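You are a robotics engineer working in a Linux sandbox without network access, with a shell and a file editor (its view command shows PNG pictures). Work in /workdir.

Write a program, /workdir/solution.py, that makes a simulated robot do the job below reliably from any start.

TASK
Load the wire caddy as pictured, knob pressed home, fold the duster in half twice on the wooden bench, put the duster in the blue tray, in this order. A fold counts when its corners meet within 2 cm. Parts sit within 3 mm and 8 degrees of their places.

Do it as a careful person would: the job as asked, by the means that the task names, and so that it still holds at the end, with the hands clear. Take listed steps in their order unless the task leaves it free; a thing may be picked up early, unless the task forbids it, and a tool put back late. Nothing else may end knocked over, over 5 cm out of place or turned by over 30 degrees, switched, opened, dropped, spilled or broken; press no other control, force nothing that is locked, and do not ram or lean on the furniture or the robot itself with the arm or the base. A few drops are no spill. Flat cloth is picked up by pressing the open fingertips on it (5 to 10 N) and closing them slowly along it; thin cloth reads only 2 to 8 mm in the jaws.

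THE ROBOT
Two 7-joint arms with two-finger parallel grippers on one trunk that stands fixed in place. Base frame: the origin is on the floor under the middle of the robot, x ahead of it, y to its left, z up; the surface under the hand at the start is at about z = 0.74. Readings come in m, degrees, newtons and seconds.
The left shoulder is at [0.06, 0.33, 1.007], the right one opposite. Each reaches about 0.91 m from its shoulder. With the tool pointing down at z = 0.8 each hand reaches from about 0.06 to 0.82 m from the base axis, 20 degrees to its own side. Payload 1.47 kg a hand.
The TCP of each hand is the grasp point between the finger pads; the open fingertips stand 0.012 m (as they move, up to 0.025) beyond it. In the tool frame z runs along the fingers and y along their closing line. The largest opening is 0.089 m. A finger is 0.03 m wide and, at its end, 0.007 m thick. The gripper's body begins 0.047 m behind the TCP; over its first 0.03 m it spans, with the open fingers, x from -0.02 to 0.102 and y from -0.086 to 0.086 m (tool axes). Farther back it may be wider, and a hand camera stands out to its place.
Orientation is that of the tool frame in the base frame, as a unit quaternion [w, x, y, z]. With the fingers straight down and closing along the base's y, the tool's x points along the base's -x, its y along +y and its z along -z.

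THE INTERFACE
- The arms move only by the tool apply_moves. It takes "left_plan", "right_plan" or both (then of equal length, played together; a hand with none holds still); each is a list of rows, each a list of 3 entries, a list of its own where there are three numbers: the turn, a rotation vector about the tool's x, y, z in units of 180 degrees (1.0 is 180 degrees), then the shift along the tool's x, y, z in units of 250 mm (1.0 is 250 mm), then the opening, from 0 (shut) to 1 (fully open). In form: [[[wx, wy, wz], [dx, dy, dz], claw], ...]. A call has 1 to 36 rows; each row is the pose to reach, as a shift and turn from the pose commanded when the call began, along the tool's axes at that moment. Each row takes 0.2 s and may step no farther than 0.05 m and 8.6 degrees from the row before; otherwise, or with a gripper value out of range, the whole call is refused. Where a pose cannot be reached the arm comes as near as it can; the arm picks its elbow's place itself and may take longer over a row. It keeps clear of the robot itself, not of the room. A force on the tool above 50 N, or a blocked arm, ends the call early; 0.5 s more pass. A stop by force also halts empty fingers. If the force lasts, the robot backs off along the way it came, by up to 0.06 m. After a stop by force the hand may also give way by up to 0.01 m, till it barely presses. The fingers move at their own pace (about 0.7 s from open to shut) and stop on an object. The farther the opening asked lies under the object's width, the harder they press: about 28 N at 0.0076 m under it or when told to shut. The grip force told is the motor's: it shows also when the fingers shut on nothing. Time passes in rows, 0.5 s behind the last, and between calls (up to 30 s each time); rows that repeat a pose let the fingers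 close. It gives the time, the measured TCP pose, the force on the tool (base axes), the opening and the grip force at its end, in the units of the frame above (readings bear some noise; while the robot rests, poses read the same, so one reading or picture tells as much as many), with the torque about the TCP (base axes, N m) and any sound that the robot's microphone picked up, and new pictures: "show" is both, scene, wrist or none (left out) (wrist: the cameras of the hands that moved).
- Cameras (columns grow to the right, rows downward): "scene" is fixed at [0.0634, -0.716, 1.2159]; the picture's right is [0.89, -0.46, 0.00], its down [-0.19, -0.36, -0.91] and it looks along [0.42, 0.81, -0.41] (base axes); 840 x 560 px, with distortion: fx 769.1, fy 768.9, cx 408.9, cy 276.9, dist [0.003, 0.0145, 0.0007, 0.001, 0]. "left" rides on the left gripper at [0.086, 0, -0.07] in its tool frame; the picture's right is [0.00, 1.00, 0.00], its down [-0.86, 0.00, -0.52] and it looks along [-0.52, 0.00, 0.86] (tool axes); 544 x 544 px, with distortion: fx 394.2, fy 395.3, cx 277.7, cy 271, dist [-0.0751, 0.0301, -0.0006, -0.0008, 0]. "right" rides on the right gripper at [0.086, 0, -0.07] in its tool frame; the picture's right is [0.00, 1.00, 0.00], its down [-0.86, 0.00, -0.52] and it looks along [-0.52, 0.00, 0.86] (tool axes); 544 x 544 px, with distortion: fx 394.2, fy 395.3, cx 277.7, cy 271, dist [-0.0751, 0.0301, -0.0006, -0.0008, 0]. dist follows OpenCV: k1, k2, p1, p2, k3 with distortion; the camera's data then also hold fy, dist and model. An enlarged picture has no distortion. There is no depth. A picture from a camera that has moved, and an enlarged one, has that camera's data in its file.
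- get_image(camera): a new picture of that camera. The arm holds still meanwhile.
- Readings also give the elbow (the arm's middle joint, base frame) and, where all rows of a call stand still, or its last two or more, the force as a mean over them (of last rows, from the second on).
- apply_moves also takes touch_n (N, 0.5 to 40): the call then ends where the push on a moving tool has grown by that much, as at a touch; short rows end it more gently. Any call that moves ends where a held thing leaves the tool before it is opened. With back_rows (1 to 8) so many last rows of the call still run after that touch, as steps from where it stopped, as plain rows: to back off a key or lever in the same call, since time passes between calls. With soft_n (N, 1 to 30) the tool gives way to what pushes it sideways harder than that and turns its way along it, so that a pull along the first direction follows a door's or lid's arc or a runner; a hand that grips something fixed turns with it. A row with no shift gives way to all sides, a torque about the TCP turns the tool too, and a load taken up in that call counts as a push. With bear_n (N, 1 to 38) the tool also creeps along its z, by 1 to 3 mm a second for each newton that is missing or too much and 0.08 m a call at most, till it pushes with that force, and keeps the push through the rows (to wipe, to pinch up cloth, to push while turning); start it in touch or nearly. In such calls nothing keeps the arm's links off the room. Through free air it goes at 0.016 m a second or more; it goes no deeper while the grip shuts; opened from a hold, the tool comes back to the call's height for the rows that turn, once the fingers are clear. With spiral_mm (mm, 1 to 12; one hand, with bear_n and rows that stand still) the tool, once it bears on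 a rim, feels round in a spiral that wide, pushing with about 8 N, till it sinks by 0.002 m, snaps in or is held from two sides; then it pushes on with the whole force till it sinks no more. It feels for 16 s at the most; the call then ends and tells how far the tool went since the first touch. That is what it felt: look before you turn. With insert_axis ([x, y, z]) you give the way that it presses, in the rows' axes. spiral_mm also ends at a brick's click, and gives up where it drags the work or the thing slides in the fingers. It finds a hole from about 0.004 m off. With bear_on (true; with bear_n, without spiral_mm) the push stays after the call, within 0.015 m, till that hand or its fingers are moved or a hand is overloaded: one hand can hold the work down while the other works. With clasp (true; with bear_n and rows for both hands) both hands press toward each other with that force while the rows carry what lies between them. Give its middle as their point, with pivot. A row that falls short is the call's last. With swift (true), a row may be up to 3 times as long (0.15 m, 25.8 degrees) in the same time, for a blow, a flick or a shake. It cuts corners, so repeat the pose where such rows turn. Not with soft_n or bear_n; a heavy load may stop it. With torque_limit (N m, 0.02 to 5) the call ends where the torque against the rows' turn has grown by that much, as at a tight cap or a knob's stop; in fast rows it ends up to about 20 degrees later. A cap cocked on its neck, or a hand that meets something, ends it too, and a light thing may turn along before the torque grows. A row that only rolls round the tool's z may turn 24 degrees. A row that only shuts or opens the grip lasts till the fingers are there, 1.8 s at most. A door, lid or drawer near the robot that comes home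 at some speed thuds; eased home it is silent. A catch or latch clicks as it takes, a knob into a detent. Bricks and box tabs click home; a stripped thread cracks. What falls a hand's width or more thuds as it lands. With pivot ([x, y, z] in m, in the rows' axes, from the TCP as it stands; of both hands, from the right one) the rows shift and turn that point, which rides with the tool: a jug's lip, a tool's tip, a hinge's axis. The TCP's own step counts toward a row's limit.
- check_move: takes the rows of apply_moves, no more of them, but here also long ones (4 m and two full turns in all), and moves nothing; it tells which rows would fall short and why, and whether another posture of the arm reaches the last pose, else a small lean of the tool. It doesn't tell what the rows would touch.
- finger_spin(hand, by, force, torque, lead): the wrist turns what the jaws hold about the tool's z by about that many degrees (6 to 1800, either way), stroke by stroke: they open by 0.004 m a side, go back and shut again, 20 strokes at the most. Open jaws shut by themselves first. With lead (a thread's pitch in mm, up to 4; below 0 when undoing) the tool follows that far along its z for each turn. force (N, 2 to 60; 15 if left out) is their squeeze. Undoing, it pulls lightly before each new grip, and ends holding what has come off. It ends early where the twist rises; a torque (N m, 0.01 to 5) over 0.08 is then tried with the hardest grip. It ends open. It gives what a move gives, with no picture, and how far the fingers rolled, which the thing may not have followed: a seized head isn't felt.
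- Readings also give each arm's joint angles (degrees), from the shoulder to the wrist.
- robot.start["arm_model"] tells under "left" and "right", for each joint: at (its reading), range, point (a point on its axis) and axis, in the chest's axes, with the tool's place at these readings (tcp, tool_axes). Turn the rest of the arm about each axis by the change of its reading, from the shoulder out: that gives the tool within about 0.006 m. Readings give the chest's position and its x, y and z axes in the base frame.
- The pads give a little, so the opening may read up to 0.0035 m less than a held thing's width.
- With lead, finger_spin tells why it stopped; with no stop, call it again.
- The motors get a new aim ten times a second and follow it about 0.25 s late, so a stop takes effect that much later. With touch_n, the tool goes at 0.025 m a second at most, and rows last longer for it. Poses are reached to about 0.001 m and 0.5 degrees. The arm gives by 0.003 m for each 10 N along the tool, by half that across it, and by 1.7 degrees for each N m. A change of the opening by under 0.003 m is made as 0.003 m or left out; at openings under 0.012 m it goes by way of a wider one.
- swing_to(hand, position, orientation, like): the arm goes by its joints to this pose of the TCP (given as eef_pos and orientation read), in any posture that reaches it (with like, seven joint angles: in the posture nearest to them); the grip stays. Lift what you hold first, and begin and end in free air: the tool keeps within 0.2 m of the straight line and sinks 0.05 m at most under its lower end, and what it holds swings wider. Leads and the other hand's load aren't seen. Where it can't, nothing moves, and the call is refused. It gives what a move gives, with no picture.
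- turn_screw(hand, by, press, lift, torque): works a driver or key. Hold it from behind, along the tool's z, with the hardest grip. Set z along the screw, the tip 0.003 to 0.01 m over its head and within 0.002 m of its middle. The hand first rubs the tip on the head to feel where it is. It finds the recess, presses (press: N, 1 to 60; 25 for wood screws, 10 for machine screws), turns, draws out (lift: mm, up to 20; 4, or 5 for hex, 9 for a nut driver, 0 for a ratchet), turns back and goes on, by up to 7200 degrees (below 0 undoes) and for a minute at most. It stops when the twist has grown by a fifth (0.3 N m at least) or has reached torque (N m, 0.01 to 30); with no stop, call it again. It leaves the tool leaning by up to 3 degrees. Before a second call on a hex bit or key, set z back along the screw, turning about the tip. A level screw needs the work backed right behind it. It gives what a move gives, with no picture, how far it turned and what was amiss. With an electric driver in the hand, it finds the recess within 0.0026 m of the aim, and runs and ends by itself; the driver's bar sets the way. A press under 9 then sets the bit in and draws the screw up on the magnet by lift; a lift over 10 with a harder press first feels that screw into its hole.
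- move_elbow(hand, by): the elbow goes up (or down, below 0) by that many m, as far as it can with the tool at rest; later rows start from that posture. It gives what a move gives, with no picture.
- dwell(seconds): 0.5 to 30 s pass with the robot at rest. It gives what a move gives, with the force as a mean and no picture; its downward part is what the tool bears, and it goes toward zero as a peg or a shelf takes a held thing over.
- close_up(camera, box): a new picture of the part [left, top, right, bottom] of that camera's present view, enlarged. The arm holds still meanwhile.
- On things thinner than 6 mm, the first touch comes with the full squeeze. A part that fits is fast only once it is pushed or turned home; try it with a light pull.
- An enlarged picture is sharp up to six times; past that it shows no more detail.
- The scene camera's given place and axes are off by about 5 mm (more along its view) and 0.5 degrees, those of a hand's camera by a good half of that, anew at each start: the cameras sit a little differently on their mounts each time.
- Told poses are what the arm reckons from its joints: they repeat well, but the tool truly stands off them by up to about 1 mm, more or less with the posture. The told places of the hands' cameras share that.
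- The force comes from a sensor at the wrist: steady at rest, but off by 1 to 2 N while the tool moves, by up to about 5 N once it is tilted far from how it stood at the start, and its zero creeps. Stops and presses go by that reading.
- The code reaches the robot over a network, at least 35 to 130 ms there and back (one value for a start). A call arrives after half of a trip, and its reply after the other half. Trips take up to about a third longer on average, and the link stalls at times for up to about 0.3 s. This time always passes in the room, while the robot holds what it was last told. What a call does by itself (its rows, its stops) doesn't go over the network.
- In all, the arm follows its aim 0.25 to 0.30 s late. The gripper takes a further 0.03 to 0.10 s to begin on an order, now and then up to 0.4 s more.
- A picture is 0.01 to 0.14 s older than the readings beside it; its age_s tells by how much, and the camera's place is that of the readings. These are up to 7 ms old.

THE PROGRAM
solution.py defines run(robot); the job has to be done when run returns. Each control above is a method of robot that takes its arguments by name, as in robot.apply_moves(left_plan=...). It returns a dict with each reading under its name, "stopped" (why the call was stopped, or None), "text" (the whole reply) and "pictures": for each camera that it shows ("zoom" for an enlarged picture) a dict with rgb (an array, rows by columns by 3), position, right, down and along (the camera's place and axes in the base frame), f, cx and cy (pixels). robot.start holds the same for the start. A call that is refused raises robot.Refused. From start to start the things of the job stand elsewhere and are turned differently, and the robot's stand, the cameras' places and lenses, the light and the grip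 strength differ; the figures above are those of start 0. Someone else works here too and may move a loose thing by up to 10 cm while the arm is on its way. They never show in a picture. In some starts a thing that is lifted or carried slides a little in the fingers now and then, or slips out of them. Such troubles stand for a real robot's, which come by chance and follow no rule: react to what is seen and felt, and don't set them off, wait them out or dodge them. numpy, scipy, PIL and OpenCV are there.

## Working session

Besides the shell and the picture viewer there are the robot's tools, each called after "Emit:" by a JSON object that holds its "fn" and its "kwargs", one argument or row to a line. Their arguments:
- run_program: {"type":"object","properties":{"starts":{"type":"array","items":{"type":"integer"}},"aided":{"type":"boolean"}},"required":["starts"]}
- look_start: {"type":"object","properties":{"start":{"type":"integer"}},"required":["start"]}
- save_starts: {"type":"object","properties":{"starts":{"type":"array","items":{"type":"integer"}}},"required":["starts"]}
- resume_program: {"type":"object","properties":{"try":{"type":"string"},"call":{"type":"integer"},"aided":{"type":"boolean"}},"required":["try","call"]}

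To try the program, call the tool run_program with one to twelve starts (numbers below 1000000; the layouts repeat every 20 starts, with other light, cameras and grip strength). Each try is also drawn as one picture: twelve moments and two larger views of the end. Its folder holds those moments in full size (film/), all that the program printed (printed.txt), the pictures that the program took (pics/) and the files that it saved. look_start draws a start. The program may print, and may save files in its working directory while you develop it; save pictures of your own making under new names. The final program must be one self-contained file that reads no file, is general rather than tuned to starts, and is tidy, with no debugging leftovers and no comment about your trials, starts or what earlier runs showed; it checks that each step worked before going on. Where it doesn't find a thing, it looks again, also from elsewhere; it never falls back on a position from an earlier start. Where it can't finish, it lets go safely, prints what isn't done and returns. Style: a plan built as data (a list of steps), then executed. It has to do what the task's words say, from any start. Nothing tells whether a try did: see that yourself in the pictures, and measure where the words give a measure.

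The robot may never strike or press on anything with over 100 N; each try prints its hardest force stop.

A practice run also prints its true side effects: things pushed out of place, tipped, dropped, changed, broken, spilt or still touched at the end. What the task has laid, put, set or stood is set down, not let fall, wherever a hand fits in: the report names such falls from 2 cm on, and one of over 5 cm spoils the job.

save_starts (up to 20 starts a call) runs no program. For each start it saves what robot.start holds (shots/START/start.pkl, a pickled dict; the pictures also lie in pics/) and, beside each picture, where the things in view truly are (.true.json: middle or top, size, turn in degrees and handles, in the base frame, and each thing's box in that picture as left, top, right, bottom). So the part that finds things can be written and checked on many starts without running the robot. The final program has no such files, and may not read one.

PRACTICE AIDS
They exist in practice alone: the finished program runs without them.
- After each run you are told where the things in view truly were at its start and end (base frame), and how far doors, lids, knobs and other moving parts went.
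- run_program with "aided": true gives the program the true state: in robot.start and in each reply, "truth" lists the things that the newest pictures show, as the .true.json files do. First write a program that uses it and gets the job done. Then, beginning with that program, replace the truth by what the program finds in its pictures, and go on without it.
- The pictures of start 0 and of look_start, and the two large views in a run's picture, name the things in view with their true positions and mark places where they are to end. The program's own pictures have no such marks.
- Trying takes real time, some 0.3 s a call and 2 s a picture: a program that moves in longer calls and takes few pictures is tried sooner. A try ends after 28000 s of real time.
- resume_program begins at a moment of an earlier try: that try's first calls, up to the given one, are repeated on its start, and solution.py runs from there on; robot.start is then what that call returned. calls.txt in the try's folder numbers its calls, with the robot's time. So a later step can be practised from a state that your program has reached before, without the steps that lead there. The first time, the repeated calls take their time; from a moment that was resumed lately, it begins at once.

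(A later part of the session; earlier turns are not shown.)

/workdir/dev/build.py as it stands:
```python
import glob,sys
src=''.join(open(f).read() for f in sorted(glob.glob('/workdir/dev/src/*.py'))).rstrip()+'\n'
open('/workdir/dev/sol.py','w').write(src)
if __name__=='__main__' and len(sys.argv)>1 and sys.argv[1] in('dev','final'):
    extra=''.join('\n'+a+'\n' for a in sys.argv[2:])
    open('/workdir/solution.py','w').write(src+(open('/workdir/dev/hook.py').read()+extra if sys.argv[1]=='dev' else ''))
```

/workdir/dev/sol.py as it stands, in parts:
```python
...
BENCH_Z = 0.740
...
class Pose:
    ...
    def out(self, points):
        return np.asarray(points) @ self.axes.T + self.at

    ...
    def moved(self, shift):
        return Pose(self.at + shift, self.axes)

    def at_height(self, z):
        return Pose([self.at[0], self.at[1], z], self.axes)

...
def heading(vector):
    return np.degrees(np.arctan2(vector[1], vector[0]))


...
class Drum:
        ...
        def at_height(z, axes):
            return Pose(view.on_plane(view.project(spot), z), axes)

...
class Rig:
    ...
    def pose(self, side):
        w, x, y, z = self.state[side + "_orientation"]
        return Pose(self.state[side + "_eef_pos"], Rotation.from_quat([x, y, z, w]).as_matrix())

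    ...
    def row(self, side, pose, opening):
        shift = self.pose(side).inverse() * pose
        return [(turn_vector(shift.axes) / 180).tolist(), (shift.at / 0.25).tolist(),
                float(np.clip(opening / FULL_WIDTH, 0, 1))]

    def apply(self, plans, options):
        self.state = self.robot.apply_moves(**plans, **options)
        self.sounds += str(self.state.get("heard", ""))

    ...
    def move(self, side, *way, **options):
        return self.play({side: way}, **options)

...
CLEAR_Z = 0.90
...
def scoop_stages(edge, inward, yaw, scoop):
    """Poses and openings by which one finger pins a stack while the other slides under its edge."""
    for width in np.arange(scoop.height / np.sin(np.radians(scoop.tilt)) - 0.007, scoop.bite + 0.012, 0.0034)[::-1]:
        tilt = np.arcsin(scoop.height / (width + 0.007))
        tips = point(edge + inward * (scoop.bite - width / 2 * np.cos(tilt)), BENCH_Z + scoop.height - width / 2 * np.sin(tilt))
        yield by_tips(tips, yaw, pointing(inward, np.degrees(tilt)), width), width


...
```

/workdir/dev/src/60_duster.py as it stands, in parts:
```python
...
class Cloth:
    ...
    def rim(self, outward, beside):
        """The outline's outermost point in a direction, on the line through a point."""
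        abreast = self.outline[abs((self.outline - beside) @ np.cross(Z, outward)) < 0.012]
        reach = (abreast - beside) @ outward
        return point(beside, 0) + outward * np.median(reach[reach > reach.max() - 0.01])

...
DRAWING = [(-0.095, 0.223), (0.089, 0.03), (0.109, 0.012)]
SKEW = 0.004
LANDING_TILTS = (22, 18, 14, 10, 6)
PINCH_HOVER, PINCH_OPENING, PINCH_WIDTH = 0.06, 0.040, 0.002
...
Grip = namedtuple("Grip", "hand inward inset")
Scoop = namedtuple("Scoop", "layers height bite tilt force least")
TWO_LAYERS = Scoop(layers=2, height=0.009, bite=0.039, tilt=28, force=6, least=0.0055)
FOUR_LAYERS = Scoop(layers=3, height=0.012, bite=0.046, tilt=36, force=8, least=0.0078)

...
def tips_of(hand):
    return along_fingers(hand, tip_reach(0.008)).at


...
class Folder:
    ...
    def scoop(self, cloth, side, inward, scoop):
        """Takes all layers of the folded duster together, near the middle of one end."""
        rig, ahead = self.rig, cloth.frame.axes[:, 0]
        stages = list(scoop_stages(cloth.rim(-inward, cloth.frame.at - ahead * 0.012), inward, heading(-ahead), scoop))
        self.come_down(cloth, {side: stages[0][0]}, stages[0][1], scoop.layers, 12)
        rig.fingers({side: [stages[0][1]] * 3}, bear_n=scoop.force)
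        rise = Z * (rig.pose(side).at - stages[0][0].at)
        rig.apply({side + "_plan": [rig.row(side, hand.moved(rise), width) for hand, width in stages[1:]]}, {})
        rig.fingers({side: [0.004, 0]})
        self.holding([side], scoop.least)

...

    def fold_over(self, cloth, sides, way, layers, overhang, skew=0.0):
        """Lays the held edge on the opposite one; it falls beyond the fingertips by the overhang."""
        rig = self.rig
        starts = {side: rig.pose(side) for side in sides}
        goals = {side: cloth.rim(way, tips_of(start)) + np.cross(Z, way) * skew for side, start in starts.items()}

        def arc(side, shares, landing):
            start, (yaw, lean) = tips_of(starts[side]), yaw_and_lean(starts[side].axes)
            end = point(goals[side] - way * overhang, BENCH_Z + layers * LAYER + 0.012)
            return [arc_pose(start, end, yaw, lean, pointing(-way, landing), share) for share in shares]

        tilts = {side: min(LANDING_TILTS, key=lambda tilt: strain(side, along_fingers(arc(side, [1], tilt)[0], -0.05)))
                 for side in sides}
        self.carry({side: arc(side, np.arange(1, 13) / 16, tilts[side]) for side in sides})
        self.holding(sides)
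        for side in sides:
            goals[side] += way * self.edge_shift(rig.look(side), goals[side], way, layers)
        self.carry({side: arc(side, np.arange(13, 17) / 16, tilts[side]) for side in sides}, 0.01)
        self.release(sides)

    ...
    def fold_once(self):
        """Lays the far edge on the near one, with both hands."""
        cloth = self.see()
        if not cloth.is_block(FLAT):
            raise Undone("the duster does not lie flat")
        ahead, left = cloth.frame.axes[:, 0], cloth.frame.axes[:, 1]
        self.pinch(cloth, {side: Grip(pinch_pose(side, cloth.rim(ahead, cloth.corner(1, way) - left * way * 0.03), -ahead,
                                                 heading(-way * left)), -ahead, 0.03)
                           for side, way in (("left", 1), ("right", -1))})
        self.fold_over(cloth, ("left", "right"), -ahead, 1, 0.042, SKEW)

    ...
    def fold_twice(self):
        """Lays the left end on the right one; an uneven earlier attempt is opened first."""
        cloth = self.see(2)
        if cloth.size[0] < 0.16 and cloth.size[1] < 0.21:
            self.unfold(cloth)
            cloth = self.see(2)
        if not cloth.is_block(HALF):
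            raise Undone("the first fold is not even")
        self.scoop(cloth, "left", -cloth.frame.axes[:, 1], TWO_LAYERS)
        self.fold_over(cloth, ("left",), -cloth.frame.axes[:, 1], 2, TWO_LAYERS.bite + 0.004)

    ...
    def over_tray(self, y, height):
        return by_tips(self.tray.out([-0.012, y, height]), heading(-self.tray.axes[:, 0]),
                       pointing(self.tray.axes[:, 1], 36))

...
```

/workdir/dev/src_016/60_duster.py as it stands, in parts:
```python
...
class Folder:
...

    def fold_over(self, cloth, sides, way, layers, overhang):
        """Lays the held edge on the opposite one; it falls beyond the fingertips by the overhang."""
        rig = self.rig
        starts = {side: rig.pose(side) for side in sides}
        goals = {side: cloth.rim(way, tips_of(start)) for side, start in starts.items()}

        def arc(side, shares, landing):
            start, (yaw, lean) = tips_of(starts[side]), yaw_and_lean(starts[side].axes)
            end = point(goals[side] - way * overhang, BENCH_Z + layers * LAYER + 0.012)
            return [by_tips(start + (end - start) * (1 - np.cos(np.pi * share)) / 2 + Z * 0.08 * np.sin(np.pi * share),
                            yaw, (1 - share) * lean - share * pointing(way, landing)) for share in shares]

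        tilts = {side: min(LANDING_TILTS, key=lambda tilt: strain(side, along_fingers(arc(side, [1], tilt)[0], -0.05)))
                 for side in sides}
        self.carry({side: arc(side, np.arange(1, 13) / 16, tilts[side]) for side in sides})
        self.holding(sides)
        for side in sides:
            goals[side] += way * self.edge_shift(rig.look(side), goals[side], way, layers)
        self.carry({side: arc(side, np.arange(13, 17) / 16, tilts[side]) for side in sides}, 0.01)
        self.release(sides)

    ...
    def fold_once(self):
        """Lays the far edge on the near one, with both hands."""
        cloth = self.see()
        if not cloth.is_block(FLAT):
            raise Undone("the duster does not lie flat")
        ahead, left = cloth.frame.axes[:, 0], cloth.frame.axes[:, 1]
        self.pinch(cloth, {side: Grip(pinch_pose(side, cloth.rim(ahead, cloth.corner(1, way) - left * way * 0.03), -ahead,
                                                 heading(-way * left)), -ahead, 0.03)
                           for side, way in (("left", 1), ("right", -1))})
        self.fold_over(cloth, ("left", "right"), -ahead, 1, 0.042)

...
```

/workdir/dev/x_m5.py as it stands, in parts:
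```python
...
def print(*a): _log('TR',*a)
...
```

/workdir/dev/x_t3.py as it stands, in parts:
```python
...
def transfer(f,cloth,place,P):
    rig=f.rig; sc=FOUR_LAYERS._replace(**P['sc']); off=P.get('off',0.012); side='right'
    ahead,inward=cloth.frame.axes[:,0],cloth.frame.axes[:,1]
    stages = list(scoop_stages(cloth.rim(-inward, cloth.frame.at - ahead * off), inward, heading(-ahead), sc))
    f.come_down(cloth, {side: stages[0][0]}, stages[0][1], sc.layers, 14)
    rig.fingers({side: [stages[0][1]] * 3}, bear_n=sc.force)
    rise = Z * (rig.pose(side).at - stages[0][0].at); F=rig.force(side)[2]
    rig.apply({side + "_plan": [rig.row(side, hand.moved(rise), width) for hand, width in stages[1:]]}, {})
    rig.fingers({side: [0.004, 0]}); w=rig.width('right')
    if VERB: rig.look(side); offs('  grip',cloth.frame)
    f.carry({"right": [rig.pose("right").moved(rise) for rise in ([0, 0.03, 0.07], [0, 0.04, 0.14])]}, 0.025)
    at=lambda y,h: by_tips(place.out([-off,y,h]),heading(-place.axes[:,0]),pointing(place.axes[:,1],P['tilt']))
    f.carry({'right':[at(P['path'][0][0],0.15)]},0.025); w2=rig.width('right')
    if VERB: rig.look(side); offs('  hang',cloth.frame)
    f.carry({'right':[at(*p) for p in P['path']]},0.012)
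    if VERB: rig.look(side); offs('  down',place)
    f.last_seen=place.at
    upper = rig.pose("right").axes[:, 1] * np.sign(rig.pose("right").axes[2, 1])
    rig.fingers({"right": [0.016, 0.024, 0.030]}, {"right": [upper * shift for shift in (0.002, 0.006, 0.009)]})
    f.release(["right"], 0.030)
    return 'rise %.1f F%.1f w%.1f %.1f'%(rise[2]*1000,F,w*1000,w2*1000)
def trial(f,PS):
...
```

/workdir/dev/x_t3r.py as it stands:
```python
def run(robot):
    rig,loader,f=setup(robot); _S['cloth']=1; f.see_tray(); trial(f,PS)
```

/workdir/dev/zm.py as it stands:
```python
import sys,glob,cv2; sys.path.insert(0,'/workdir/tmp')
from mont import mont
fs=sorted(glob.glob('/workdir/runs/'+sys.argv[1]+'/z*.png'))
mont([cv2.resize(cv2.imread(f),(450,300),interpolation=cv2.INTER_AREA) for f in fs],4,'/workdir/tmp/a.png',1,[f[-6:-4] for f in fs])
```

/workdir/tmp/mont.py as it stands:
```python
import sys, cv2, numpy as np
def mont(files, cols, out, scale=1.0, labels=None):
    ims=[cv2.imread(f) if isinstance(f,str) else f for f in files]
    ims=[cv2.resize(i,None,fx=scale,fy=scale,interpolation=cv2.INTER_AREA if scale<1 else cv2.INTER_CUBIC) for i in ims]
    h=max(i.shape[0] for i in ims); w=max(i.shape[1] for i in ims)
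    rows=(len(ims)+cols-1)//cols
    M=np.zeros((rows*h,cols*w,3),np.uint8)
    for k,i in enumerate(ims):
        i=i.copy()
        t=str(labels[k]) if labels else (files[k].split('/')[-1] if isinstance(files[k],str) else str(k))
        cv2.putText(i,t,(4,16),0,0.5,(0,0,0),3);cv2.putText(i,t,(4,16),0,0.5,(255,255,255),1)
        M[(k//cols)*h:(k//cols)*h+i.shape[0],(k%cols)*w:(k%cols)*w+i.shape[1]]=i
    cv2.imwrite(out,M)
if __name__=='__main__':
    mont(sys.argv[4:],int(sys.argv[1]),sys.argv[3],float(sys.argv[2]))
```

Emit:
{"fn": "resume_program", "kwargs": {
  "try": "025_start134",
  "call": 71,
  "aided": true
}}

```text
start 134: the program ran to its end; ended at 199 s after 31 calls; force stops 0; side effects: dust cloth is still touched; picture: runs/026_start134/film.png
truly, at the start (base frame, m): wire reel middle [0.458, 0.429, 0.763], turned -90.0 degrees; wire reel middle [0.458, 0.261, 0.763], turned -90.0 degrees; wire reel middle [0.524, 0.225, 0.763], turned 174.0 degrees; wire reel middle [0.458, 0.345, 0.763], turned -90.0 degrees; wire reel middle [0.36, 0.247, 0.763], turned -124.0 degrees; wire reel middle [0.379, 0.396, 0.763], turned 151.0 degrees; top bar middle [0.519, 0.367, 0.758], turned -90.0 degrees; knob middle [0.472, 0.505, 0.75], turned 12.0 degrees; duster middle [0.51, 0.051, 0.758], its own corners [[0.45, 0.065, 0.743], [0.492, -0.017, 0.743], [0.603, -0.031, 0.743], [0.531, 0.2, 0.746]], 44% lying open; wooden bench top [0.695, 0.065, 0.74], turned -90.0 degrees; blue tray top [0.422, -0.309, 0.744], turned -90.0 degrees; wire caddy board middle [0.49, 0.345, 0.748], turned -90.0 degrees; wire caddy leaflet middle [0.763, 0.07, 0.873], turned -90.0 degrees; wire caddy middle [0.595, 0.345, 0.793], turned -90.0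 degrees; blue tray middle [0.422, -0.309, 0.752], turned -90.0 degrees
truly, at the end (base frame, m): wire reel middle [0.458, 0.429, 0.763], turned -90.0 degrees; wire reel middle [0.458, 0.261, 0.763], turned -90.0 degrees; wire reel middle [0.524, 0.225, 0.763], turned 174.0 degrees; wire reel middle [0.458, 0.345, 0.763], turned -90.0 degrees; wire reel middle [0.36, 0.247, 0.763], turned -124.0 degrees; top bar middle [0.519, 0.367, 0.758], turned -90.0 degrees; duster middle [0.402, -0.038, 0.782], its own corners [[0.35, -0.067, 0.841], [0.357, -0.086, 0.8], [0.353, -0.093, 0.805], [0.349, -0.091, 0.813]], 20% lying open; wooden bench top [0.695, 0.065, 0.74], turned -90.0 degrees; blue tray top [0.422, -0.309, 0.744], turned -90.0 degrees; blue tray middle [0.422, -0.309, 0.752], turned -90.0 degrees; wire caddy board middle [0.49, 0.345, 0.748], turned -90.0 degrees; red plug middle [0.569, 0.526, 0.746], turned -1.0 degrees; wire caddy leaflet middle [0.763, 0.07, 0.873], turned -90.0 degrees; wire caddy middle [0.595, 0.345, 0.793], turned -90.0 degrees; red plug middle [0.611, 0.526, 0.746], turned -179.0 degrees; red lead middle [0.59, 0.608, 0.743]
start L1 -61 y [-5 -8  2] x [0 1 6] z [ 4  9 21 25] =11 top 0.772 
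0 0.0444 [ 0.  -1.3  5.7]
1 0.0352 [ 1.  -1.2  5.2]
2 0.0293 [ 0.7 -1.   4.8]
3 0.0221 [ 1.3 -0.1  4.9]
4 0.0151 [-0.3 -2.6  7.7]
grip L1 -54 y [-9 -8 13] x [-4 -4 -3] z [ 6 10 17 42] =22 top 0.782 0.0127
up L1 -26 y [-8 -6 18] x [-4 -8 -6] z [ 60  65  73 101] =26 top 0.841 0.012
```

```bash
cd /workdir/dev; python3 zm.py '026*'
```

```text
(no output)
```

View /workdir/tmp/a.png

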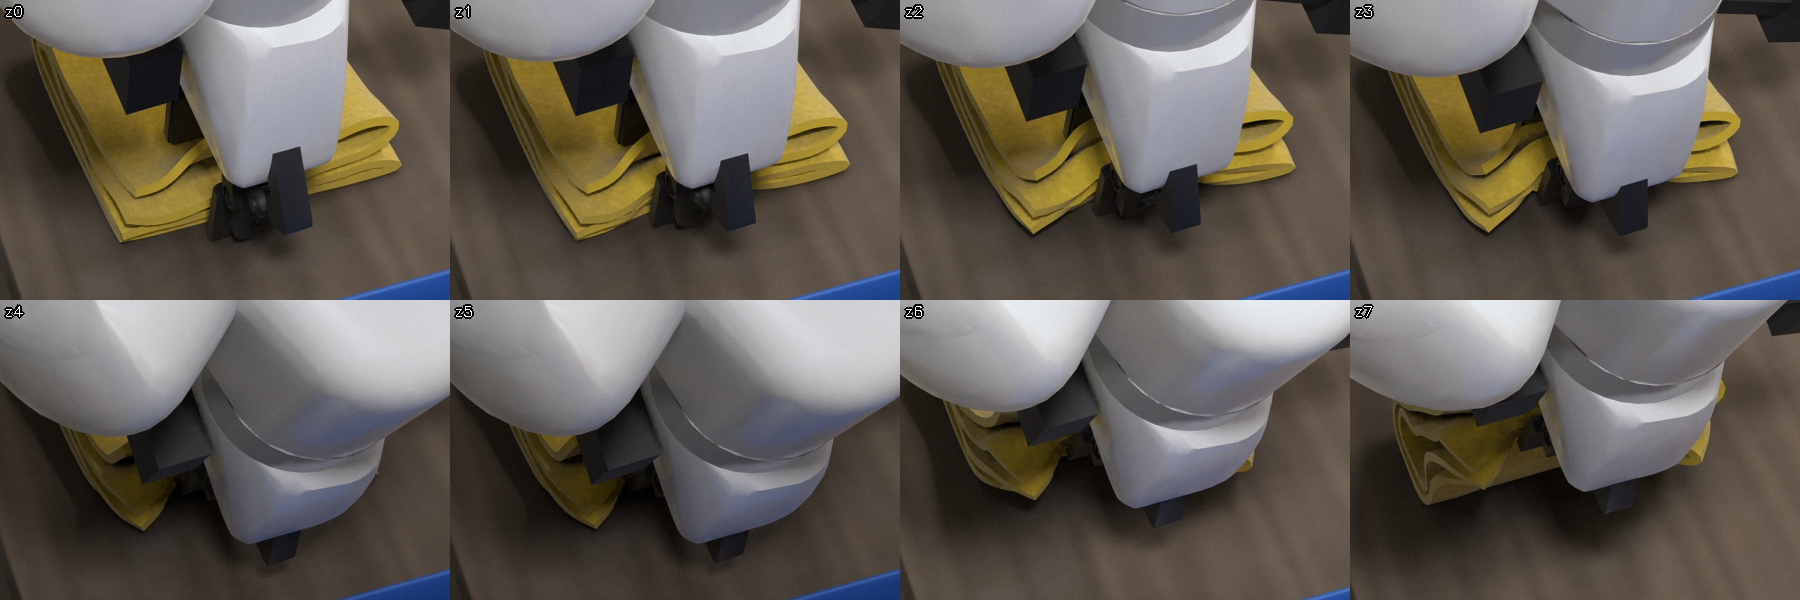

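```bash
cd /workdir/dev; python3 exp.py 025_start134 x_t3.py "$(cat x_t3r.py)" "VERB=1;P=dict(sc={},tilt=36,off=.022,path=[(0.05,0.10),(-0.03,0.025),(-0.043,0.013),(-0.025,0.011)]);PS=[P]*4"
```

```text
(no output)
```

Emit:
{"fn": "resume_program", "kwargs": {
  "try": "025_start134",
  "call": 71,
  "aided": true
}}

```text
start 134: the program ran to its end; ended at 290 s after 67 calls; force stops 0; side effects: none; picture: runs/027_start134/film.png
truly, at the start (base frame, m): wire reel middle [0.458, 0.429, 0.763], turned -90.0 degrees; wire reel middle [0.458, 0.261, 0.763], turned -90.0 degrees; wire reel middle [0.524, 0.225, 0.763], turned 174.0 degrees; wire reel middle [0.458, 0.345, 0.763], turned -90.0 degrees; wire reel middle [0.36, 0.247, 0.763], turned -124.0 degrees; wire reel middle [0.379, 0.396, 0.763], turned 151.0 degrees; top bar middle [0.519, 0.367, 0.758], turned -90.0 degrees; knob middle [0.472, 0.505, 0.75], turned 12.0 degrees; duster middle [0.51, 0.051, 0.758], its own corners [[0.45, 0.065, 0.743], [0.492, -0.017, 0.743], [0.603, -0.031, 0.743], [0.531, 0.2, 0.746]], 44% lying open; wooden bench top [0.695, 0.065, 0.74], turned -90.0 degrees; blue tray top [0.422, -0.309, 0.744], turned -90.0 degrees; wire caddy board middle [0.49, 0.345, 0.748], turned -90.0 degrees; wire caddy leaflet middle [0.763, 0.07, 0.873], turned -90.0 degrees; wire caddy middle [0.595, 0.345, 0.793], turned -90.0 degrees; blue tray middle [0.422, -0.309, 0.752], turned -90.0 degrees
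truly, at the end (base frame, m): wire reel middle [0.458, 0.261, 0.763], turned -90.0 degrees; wire reel middle [0.524, 0.225, 0.763], turned 174.0 degrees; wire reel middle [0.36, 0.247, 0.763], turned -124.0 degrees; duster middle [0.401, -0.041, 0.752], its own corners [[0.34, -0.104, 0.759], [0.328, -0.077, 0.744], [0.345, -0.112, 0.743], [0.341, -0.118, 0.747]], 28% lying open; blue tray top [0.422, -0.309, 0.744], turned -90.0 degrees; blue tray middle [0.422, -0.309, 0.752], turned -90.0 degrees
start L1 -61 y [-5 -8  2] x [0 1 6] z [ 4  9 21 25] =11 top 0.772 
  grip L1 -48 y [-8 -2 10] x [ 3 -6  1] z [ 9 14 43 42] =18 top 0.783 
  hang L1 32 y [-8 -2  9] x [ 4 -6  1] z [148 154 185 183] =17 top 0.925 
  down L1 -40 y [-11  -5   6] x [ 6 -3  4] z [-731 -724 -693 -695] =17 top 0.787 
after L1 -52 y [-18 -20  -7] x [-3 -4 -2] z [ 3  5 12 21] =20 top 0.777 rise 0.2 F7.9 w10.3 10.0 s[137. 146.]
  grip L1 -45 y [ -9 -14  -1] x [3 1 0] z [ 3  4 13 39] =14 top 0.779 
  hang L1 18 y [-3 -9  5] x [7 5 3] z [144 145 155 180] =14 top 0.92 
  down L1 -42 y [-4 -9  3] x [5 4 2] z [-737 -733 -724 -697] =12 top 0.783 
after L1 -51 y [-18 -22 -10] x [ 0 -2 -1] z [ 3  3  9 20] =22 top 0.77 rise 0.1 F6.3 w10.8 10.3 s[134. 145.]
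  grip L1 -46 y [-1 -8  0] x [3 3 2] z [ 3  7 12 38] =9 top 0.778 
  hang L1 -46 y [66 59 67] x [-3 -2 -4] z [  5 149 153 178] =67 top 0.918 
  down L1 -22 y [-15 -24 -16] x [17 18 17] z [-736 -731 -726 -700] =30 top 0.78 
after L1 -37 y [-36 -42 -27] x [16 11 11] z [ 4  3  7 19] =43 top 0.771 rise 0.4 F7.6 w10.8 10.3 s[139. 155.]
```

```bash
cd /workdir/dev; python3 - <<'E'
s=open('x_t3.py').read()
a=s.index("    upper = "); b=s.index("    return 'rise")
s=s[:a]+'''    if P.get('rev'):
        back=list(scoop_stages(place.out([-off,P['path'][-1][0]-sc.bite+0.005,0]),place.axes[:,1],heading(-place.axes[:,0]),sc))[::-1]
        up=Z*(place.at[2]-BENCH_Z+P['rev']); rig.opening[side]=back[-1][1]
        rig.apply({side + "_plan": [rig.row(side, hand.moved(up), max(width*(k>0),0)) for k,(hand, width) in enumerate(back)]}, {})
        rig.move(side,rig.pose(side).moved(Z*0.03),rig.pose(side).at_height(CLEAR_Z),step=0.02)
    else:
'''+''.join('    '+l+'\n' for l in s[a:b].splitlines())+s[b:]
open('x_t3.py','w').write(s)
E
python3 exp.py 025_start134 x_t3.py "$(cat x_t3r.py)" "VERB=1;P=dict(sc={},tilt=36,off=.012,rev=.001,path=P0);PS=[P]*3"
```

```text
(no output)
```

Emit:
{"fn": "resume_program", "kwargs": {
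  "try": "025_start134",
  "call": 71,
  "aided": true
}}

```text
start 134: the program ran to its end; ended at 286 s after 63 calls; force stops 0; side effects: none; picture: runs/028_start134/film.png
truly, at the start (base frame, m): wire reel middle [0.458, 0.429, 0.763], turned -90.0 degrees; wire reel middle [0.458, 0.261, 0.763], turned -90.0 degrees; wire reel middle [0.524, 0.225, 0.763], turned 174.0 degrees; wire reel middle [0.458, 0.345, 0.763], turned -90.0 degrees; wire reel middle [0.36, 0.247, 0.763], turned -124.0 degrees; wire reel middle [0.379, 0.396, 0.763], turned 151.0 degrees; top bar middle [0.519, 0.367, 0.758], turned -90.0 degrees; knob middle [0.472, 0.505, 0.75], turned 12.0 degrees; duster middle [0.51, 0.051, 0.758], its own corners [[0.45, 0.065, 0.743], [0.492, -0.017, 0.743], [0.603, -0.031, 0.743], [0.531, 0.2, 0.746]], 44% lying open; wooden bench top [0.695, 0.065, 0.74], turned -90.0 degrees; blue tray top [0.422, -0.309, 0.744], turned -90.0 degrees; wire caddy board middle [0.49, 0.345, 0.748], turned -90.0 degrees; wire caddy leaflet middle [0.763, 0.07, 0.873], turned -90.0 degrees; wire caddy middle [0.595, 0.345, 0.793], turned -90.0 degrees; blue tray middle [0.422, -0.309, 0.752], turned -90.0 degrees
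truly, at the end (base frame, m): wire reel middle [0.458, 0.261, 0.763], turned -90.0 degrees; wire reel middle [0.524, 0.225, 0.763], turned 174.0 degrees; wire reel middle [0.36, 0.247, 0.763], turned -124.0 degrees; duster middle [0.403, -0.054, 0.753], its own corners [[0.347, -0.121, 0.76], [0.351, -0.105, 0.743], [0.344, -0.123, 0.743], [0.344, -0.131, 0.745]], 27% lying open; blue tray top [0.422, -0.309, 0.744], turned -90.0 degrees; blue tray middle [0.422, -0.309, 0.752], turned -90.0 degrees
start L1 -61 y [-5 -8  2] x [0 1 6] z [ 4  9 21 25] =11 top 0.772 
  grip L1 -52 y [-11  -3   9] x [-1 -8  2] z [ 6  7 41 42] =20 top 0.782 
  hang L1 30 y [-4 10 24] x [ -6 -16  -9] z [141 148 185 184] =27 top 0.925 
  down L1 -54 y [-10   0  14] x [ -5 -13  -4] z [-735 -729 -691 -691] =24 top 0.789 
after L1 -57 y [-10 -14  -3] x [-10 -11  -6] z [ 3  5 13 22] =18 top 0.77 rise 0.1 F9.4 w12.0 11.2 s[134. 142.]
  grip L1 -47 y [-12 -14   8] x [ 2 -1  2] z [ 4  3 15 44] =22 top 0.784 
  hang L1 25 y [ 8  6 29] x [-15 -17 -16] z [141 145 153 184] =33 top 0.924 
  down L1 -55 y [-5 -9 15] x [-5 -6 -4] z [-736 -732 -722 -689] =24 top 0.791 
after L1 -57 y [ -8 -14  -1] x [ -5 -10  -7] z [ 4  6 18 32] =17 top 0.776 rise 0.3 F7.1 w11.2 10.3 s[136. 142.]
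  grip L1 -50 y [ -9 -15  14] x [-3 -5 -3] z [ 3  4 25 46] =29 top 0.786 
  hang L1 42 y [-13 -18  13] x [ 0 -2 -3] z [147 145 166 188] =31 top 0.928 
  down L1 -48 y [-14 -22   8] x [-2 -1 -1] z [-733 -731 -711 -688] =30 top 0.792 
after L1 -48 y [-18 -26 -16] x [-8 -9 -5] z [ 3  3  5 20] =27 top 0.77 rise 0.3 F7.8 w13.2 12.4 s[136. 146.]
```

```bash
cd /workdir/dev; python3 exp.py 025_start134 x_t3.py "$(cat x_t3r.py)" "VERB=1;P=dict(sc={},tilt=36,off=-.006,path=P0);PS=[P]*3"
```

```text
(no output)
```

Emit:
{"fn": "resume_program", "kwargs": {
  "try": "025_start134",
  "call": 71,
  "aided": true
}}

```text
start 134: the program ran to its end; ended at 292 s after 67 calls; force stops 0; side effects: none; picture: runs/029_start134/film.png
truly, at the start (base frame, m): wire reel middle [0.458, 0.429, 0.763], turned -90.0 degrees; wire reel middle [0.458, 0.261, 0.763], turned -90.0 degrees; wire reel middle [0.524, 0.225, 0.763], turned 174.0 degrees; wire reel middle [0.458, 0.345, 0.763], turned -90.0 degrees; wire reel middle [0.36, 0.247, 0.763], turned -124.0 degrees; wire reel middle [0.379, 0.396, 0.763], turned 151.0 degrees; top bar middle [0.519, 0.367, 0.758], turned -90.0 degrees; knob middle [0.472, 0.505, 0.75], turned 12.0 degrees; duster middle [0.51, 0.051, 0.758], its own corners [[0.45, 0.065, 0.743], [0.492, -0.017, 0.743], [0.603, -0.031, 0.743], [0.531, 0.2, 0.746]], 44% lying open; wooden bench top [0.695, 0.065, 0.74], turned -90.0 degrees; blue tray top [0.422, -0.309, 0.744], turned -90.0 degrees; wire caddy board middle [0.49, 0.345, 0.748], turned -90.0 degrees; wire caddy leaflet middle [0.763, 0.07, 0.873], turned -90.0 degrees; wire caddy middle [0.595, 0.345, 0.793], turned -90.0 degrees; blue tray middle [0.422, -0.309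, 0.752], turned -90.0 degrees
truly, at the end (base frame, m): wire reel middle [0.458, 0.261, 0.763], turned -90.0 degrees; wire reel middle [0.524, 0.225, 0.763], turned 174.0 degrees; wire reel middle [0.36, 0.247, 0.763], turned -124.0 degrees; duster middle [0.404, -0.056, 0.752], its own corners [[0.341, -0.113, 0.762], [0.342, -0.106, 0.743], [0.342, -0.124, 0.743], [0.341, -0.127, 0.754]], 27% lying open; blue tray top [0.422, -0.309, 0.744], turned -90.0 degrees; blue tray middle [0.422, -0.309, 0.752], turned -90.0 degrees
start L1 -61 y [-5 -8  2] x [0 1 6] z [ 4  9 21 25] =11 top 0.772 
  grip L1 -59 y [-9 -9 12] x [-4 -2 -3] z [ 3  8 19 43] =21 top 0.783 
  hang L1 16 y [-3  1 31] x [-11 -15 -22] z [141 146 161 184] =38 top 0.924 
  down L1 -56 y [-12 -15  10] x [1 3 2] z [-737 -734 -719 -689] =25 top 0.791 
after L1 -57 y [-11 -15  -3] x [-1 -2  2] z [ 3  5 17 24] =15 top 0.774 rise 0.2 F7.5 w10.8 10.0 s[134. 143.]
  grip L1 -57 y [-12 -15   4] x [-3 -1 -1] z [ 3  7 15 42] =19 top 0.782 
  hang L1 31 y [ -9 -13  14] x [-4 -3 -6] z [142 147 156 183] =27 top 0.923 
  down L1 -53 y [-13 -17   3] x [-2 -1 -1] z [-737 -735 -726 -693] =20 top 0.788 
after L1 -55 y [-12 -16  -4] x [-1 -3  0] z [ 3  4 16 23] =16 top 0.772 rise 0.0 F7.6 w12.0 11.2 s[134. 145.]
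  grip L1 -55 y [-13 -16   3] x [2 2 0] z [ 3  6 15 42] =19 top 0.782 
  hang L1 32 y [-14 -18  10] x [ 3  3 -3] z [144 147 157 182] =29 top 0.922 
  down L1 -47 y [-18 -22  -7] x [3 5 1] z [-736 -735 -728 -701] =23 top 0.786 
after L1 -52 y [-18 -21  -7] x [ 0 -1 -1] z [ 3  3 14 22] =21 top 0.771 rise 0.4 F7.4 w12.0 11.2 s[137. 146.]
```

```bash
cd /workdir/dev; cat > f2.py <<'E'
import sys,glob,re,numpy as np,ast
R=[]
for d in sorted(sum((glob.glob('/workdir/runs/'+p) for p in sys.argv[1].split(',')),[])):
    L=open(d+'/log.txt').read().split('\n')
    try: a=next(i for i,l in enumerate(L) if 'STEP duster folded twice' in l); b=next(i for i,l in enumerate(L) if 'fold_twice ->' in l)
    except StopIteration: continue
    T=lambda l: np.array(ast.literal_eval(re.search(r'TRUE (\[\[.*\]\])',l)[1]),float)
    S=L[a:b]; H=T(next(l for l in S if 'TRUE' in l)); Q=T(next(l for l in L[b:] if 'TRUE' in l)); mid=T([l for l in S if 'TRUE' in l][-1])
    h=np.radians(float(re.search(r' h(-?[\d.]+)',next(l for l in S if ' see ' in l))[1])); u=np.array([-np.sin(h),np.cos(h),0]); v=np.array([np.cos(h),np.sin(h),0])
    o=np.argsort(H@u); r=sorted(o[:2],key=lambda k:H[k,2]); l_=sorted(o[2:],key=lambda k:-H[k,2]); o=r+l_; H,Q,mid=H[o],Q[o],mid[o]
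    i=next(i for i,l in enumerate(S) if 'scoop ->' in l); j=next(i for i,l in enumerate(S) if 'edge_shift' in l)
    P=lambda l:[float(x) for x in re.search(r'<([-\d.]+) ([-\d.]+) ([-\d.]+) y-?\d+ l([-\d.]+).* w([\d.]+)',l).groups()]
    g,e=P(S[i-1]),P(S[j+1]); tip=lambda p: np.array(p[:3])@u-22*np.sin(np.radians(p[3]))
    print(d[-3:],'tilt %2.0f w%4.1f es%5.1f'%(e[3],g[4],1000*float(S[j].split()[-1])),'pre L2 %3.0f L3-L4 %3.0f'%((H[1]-H[0])@u,(H[2]-H[3])@u),'bite4 %2.0f'%(H[3]@u-tip(g)),'tip %2.0f'%(tip(e)-H[0]@u),
      'Q',np.int32(np.round((Q[1:]-Q[0])@u)),'x',np.int32(np.round((Q[1:]-Q[0])@v)),'L1mv %.0f'%((Q[0]-H[0])@u),'z',np.int32(Q[:,2]-740))
E
python3 f2.py '021*,025*' | sort -k3,3n
```

```text
100 tilt 22 w 8.2 es  0.0 pre L2  -6 L3-L4 -14 bite4 12 tip 17 Q [-6 -9 -1] x [ 0  4 11] L1mv 2 z [ 4  9 19 24]
101 tilt 22 w 7.6 es -2.0 pre L2  -3 L3-L4 -13 bite4 15 tip 20 Q [-3 -6  4] x [-3 -5 -1] L1mv 2 z [ 3  9 16 22]
102 tilt 22 w10.8 es -2.5 pre L2   0 L3-L4  -6 bite4 13 tip 24 Q [ 0 -4  8] x [-4 -2  2] L1mv 3 z [ 4  9 18 22]
103 tilt 22 w 7.6 es  0.0 pre L2  -4 L3-L4  -9 bite4 13 tip 20 Q [-4 -7  4] x [-1 -2  1] L1mv 1 z [ 4  9 17 22]
104 tilt 22 w 7.5 es -2.5 pre L2  -3 L3-L4 -10 bite4 14 tip 23 Q [-3 -6  4] x [-2 -2  1] L1mv 4 z [ 3  9 17 23]
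105 tilt 22 w10.9 es -2.5 pre L2  -2 L3-L4  -7 bite4 14 tip 22 Q [-2 -5  7] x [-2  1  1] L1mv 4 z [ 3  9 18 24]
106 tilt 22 w 8.6 es -2.5 pre L2  -3 L3-L4  -7 bite4 13 tip 22 Q [-3 -5  7] x [-2 -3  0] L1mv 3 z [ 3  8 17 22]
108 tilt 22 w 7.4 es -2.0 pre L2  -5 L3-L4  -9 bite4 14 tip 23 Q [-5 -7  4] x [1 3 1] L1mv 4 z [ 3  9 17 22]
109 tilt 22 w10.4 es -3.0 pre L2  -2 L3-L4  -7 bite4 11 tip 22 Q [-2 -2  9] x [-2 -2 -2] L1mv 2 z [ 3  8 21 25]
111 tilt 22 w 9.2 es -5.0 pre L2  -2 L3-L4  -6 bite4 12 tip 26 Q [-3 -6  8] x [-1  0  0] L1mv 7 z [ 4  9 18 22]
112 tilt 22 w 7.5 es -1.5 pre L2  -3 L3-L4  -9 bite4 14 tip 20 Q [-4 -8  3] x [0 1 2] L1mv 3 z [ 4 10 19 24]
118 tilt 22 w 7.7 es -1.5 pre L2  -5 L3-L4  -9 bite4 14 tip 21 Q [-5 -8  2] x [0 1 2] L1mv 3 z [ 3  9 19 25]
120 tilt 22 w 7.5 es -3.0 pre L2  -4 L3-L4 -11 bite4 17 tip 20 Q [-5 -8  3] x [0 1 3] L1mv 3 z [ 3  9 19 24]
121 tilt 22 w10.8 es  0.5 pre L2  -1 L3-L4  -8 bite4 14 tip 21 Q [-2 -3  7] x [-3 -5 -3] L1mv 1 z [ 4  9 19 25]
122 tilt 22 w 9.5 es -1.5 pre L2  -1 L3-L4  -6 bite4 14 tip 22 Q [ 0 -3 10] x [-3  0  3] L1mv 1 z [ 4  9 21 24]
123 tilt 22 w10.0 es -1.5 pre L2  -3 L3-L4 -10 bite4 13 tip 21 Q [-2 -2  7] x [-1 -5 -4] L1mv 1 z [ 4 10 18 24]
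125 tilt 22 w 9.2 es -1.0 pre L2   2 L3-L4  -3 bite4 10 tip 27 Q [ 2  2 15] x [-5 -6 -7] L1mv 3 z [ 4  8 19 22]
126 tilt 22 w 7.1 es  0.0 pre L2  -3 L3-L4 -11 bite4 14 tip 18 Q [-4 -6  3] x [-2  0  8] L1mv 1 z [ 3  8 21 23]
129 tilt 22 w 7.6 es -2.0 pre L2  -5 L3-L4 -11 bite4 15 tip 20 Q [-6 -9  1] x [2 1 7] L1mv 4 z [ 3  8 21 24]
133 tilt 22 w10.4 es -3.0 pre L2  -5 L3-L4  -9 bite4 15 tip 18 Q [-5 -8  4] x [0 1 4] L1mv 2 z [ 5 11 21 24]
134 tilt 22 w 7.2 es -1.5 pre L2  -4 L3-L4  -9 bite4 13 tip 21 Q [-5 -8  2] x [0 1 6] L1mv 3 z [ 4  9 21 25]
136 tilt 22 w 8.0 es -1.0 pre L2  -1 L3-L4 -12 bite4 12 tip 23 Q [-2 -3  6] x [ 1 -2 -1] L1mv 3 z [ 3  9 18 24]
137 tilt 22 w 7.7 es -2.5 pre L2  -2 L3-L4 -11 bite4 13 tip 23 Q [-3 -6  4] x [-3 -2  1] L1mv 4 z [ 3  9 21 25]
139 tilt 22 w 8.8 es -0.5 pre L2   1 L3-L4  -5 bite4 11 tip 25 Q [ 1  0 14] x [-3 -4 -4] L1mv 2 z [ 4 10 20 25]
```

```bash
cd /workdir/dev; python3 - <<'E'
p='src/60_duster.py'; s=open(p).read()
s=s.replace('SKEW = 0.004\n','INSET = {"left": 0.004, "right": 0.0}\n')
s=s.replace('def fold_over(self, cloth, sides, way, layers, overhang, skew=0.0):','def fold_over(self, cloth, sides, way, layers, overhang):')
s=s.replace('''        goals = {side: cloth.rim(way, tips_of(start)) + np.cross(Z, way) * skew for side, start in starts.items()}
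''','''        goals = {side: cloth.rim(way, tips_of(start)) + np.cross(Z, way) * INSET[side] * (layers == 1)
                 for side, start in starts.items()}
''')
s=s.replace('-ahead, 1, 0.042, SKEW)','-ahead, 1, 0.042)').replace('TWO_LAYERS.bite + 0.004','TWO_LAYERS.bite + 0.002')
s=s.replace('cloth.frame.at - ahead * 0.012), inward, heading(-ahead), scoop))','cloth.frame.at - ahead * scoop.aside), inward, heading(-ahead), scoop))')
s=s.replace('"layers height bite tilt force least"','"layers height bite aside tilt force least"').replace('bite=0.039, tilt=28','bite=0.039, aside=0.012, tilt=28').replace('bite=0.046, tilt=36','bite=0.046, aside=0.008, tilt=36')
s=s.replace('self.tray.out([-0.012, y, height])','self.tray.out([-FOUR_LAYERS.aside, y, height])')
open(p,'w').write(s)
E
python3 build.py dev "ROUNDS=5
PLAN=PLAN[:10]+[s._replace(attempts=2) for s in PLAN[10:13]]+[s._replace(attempts=1) for s in PLAN[13:]]"
```

```text
(no output)
```

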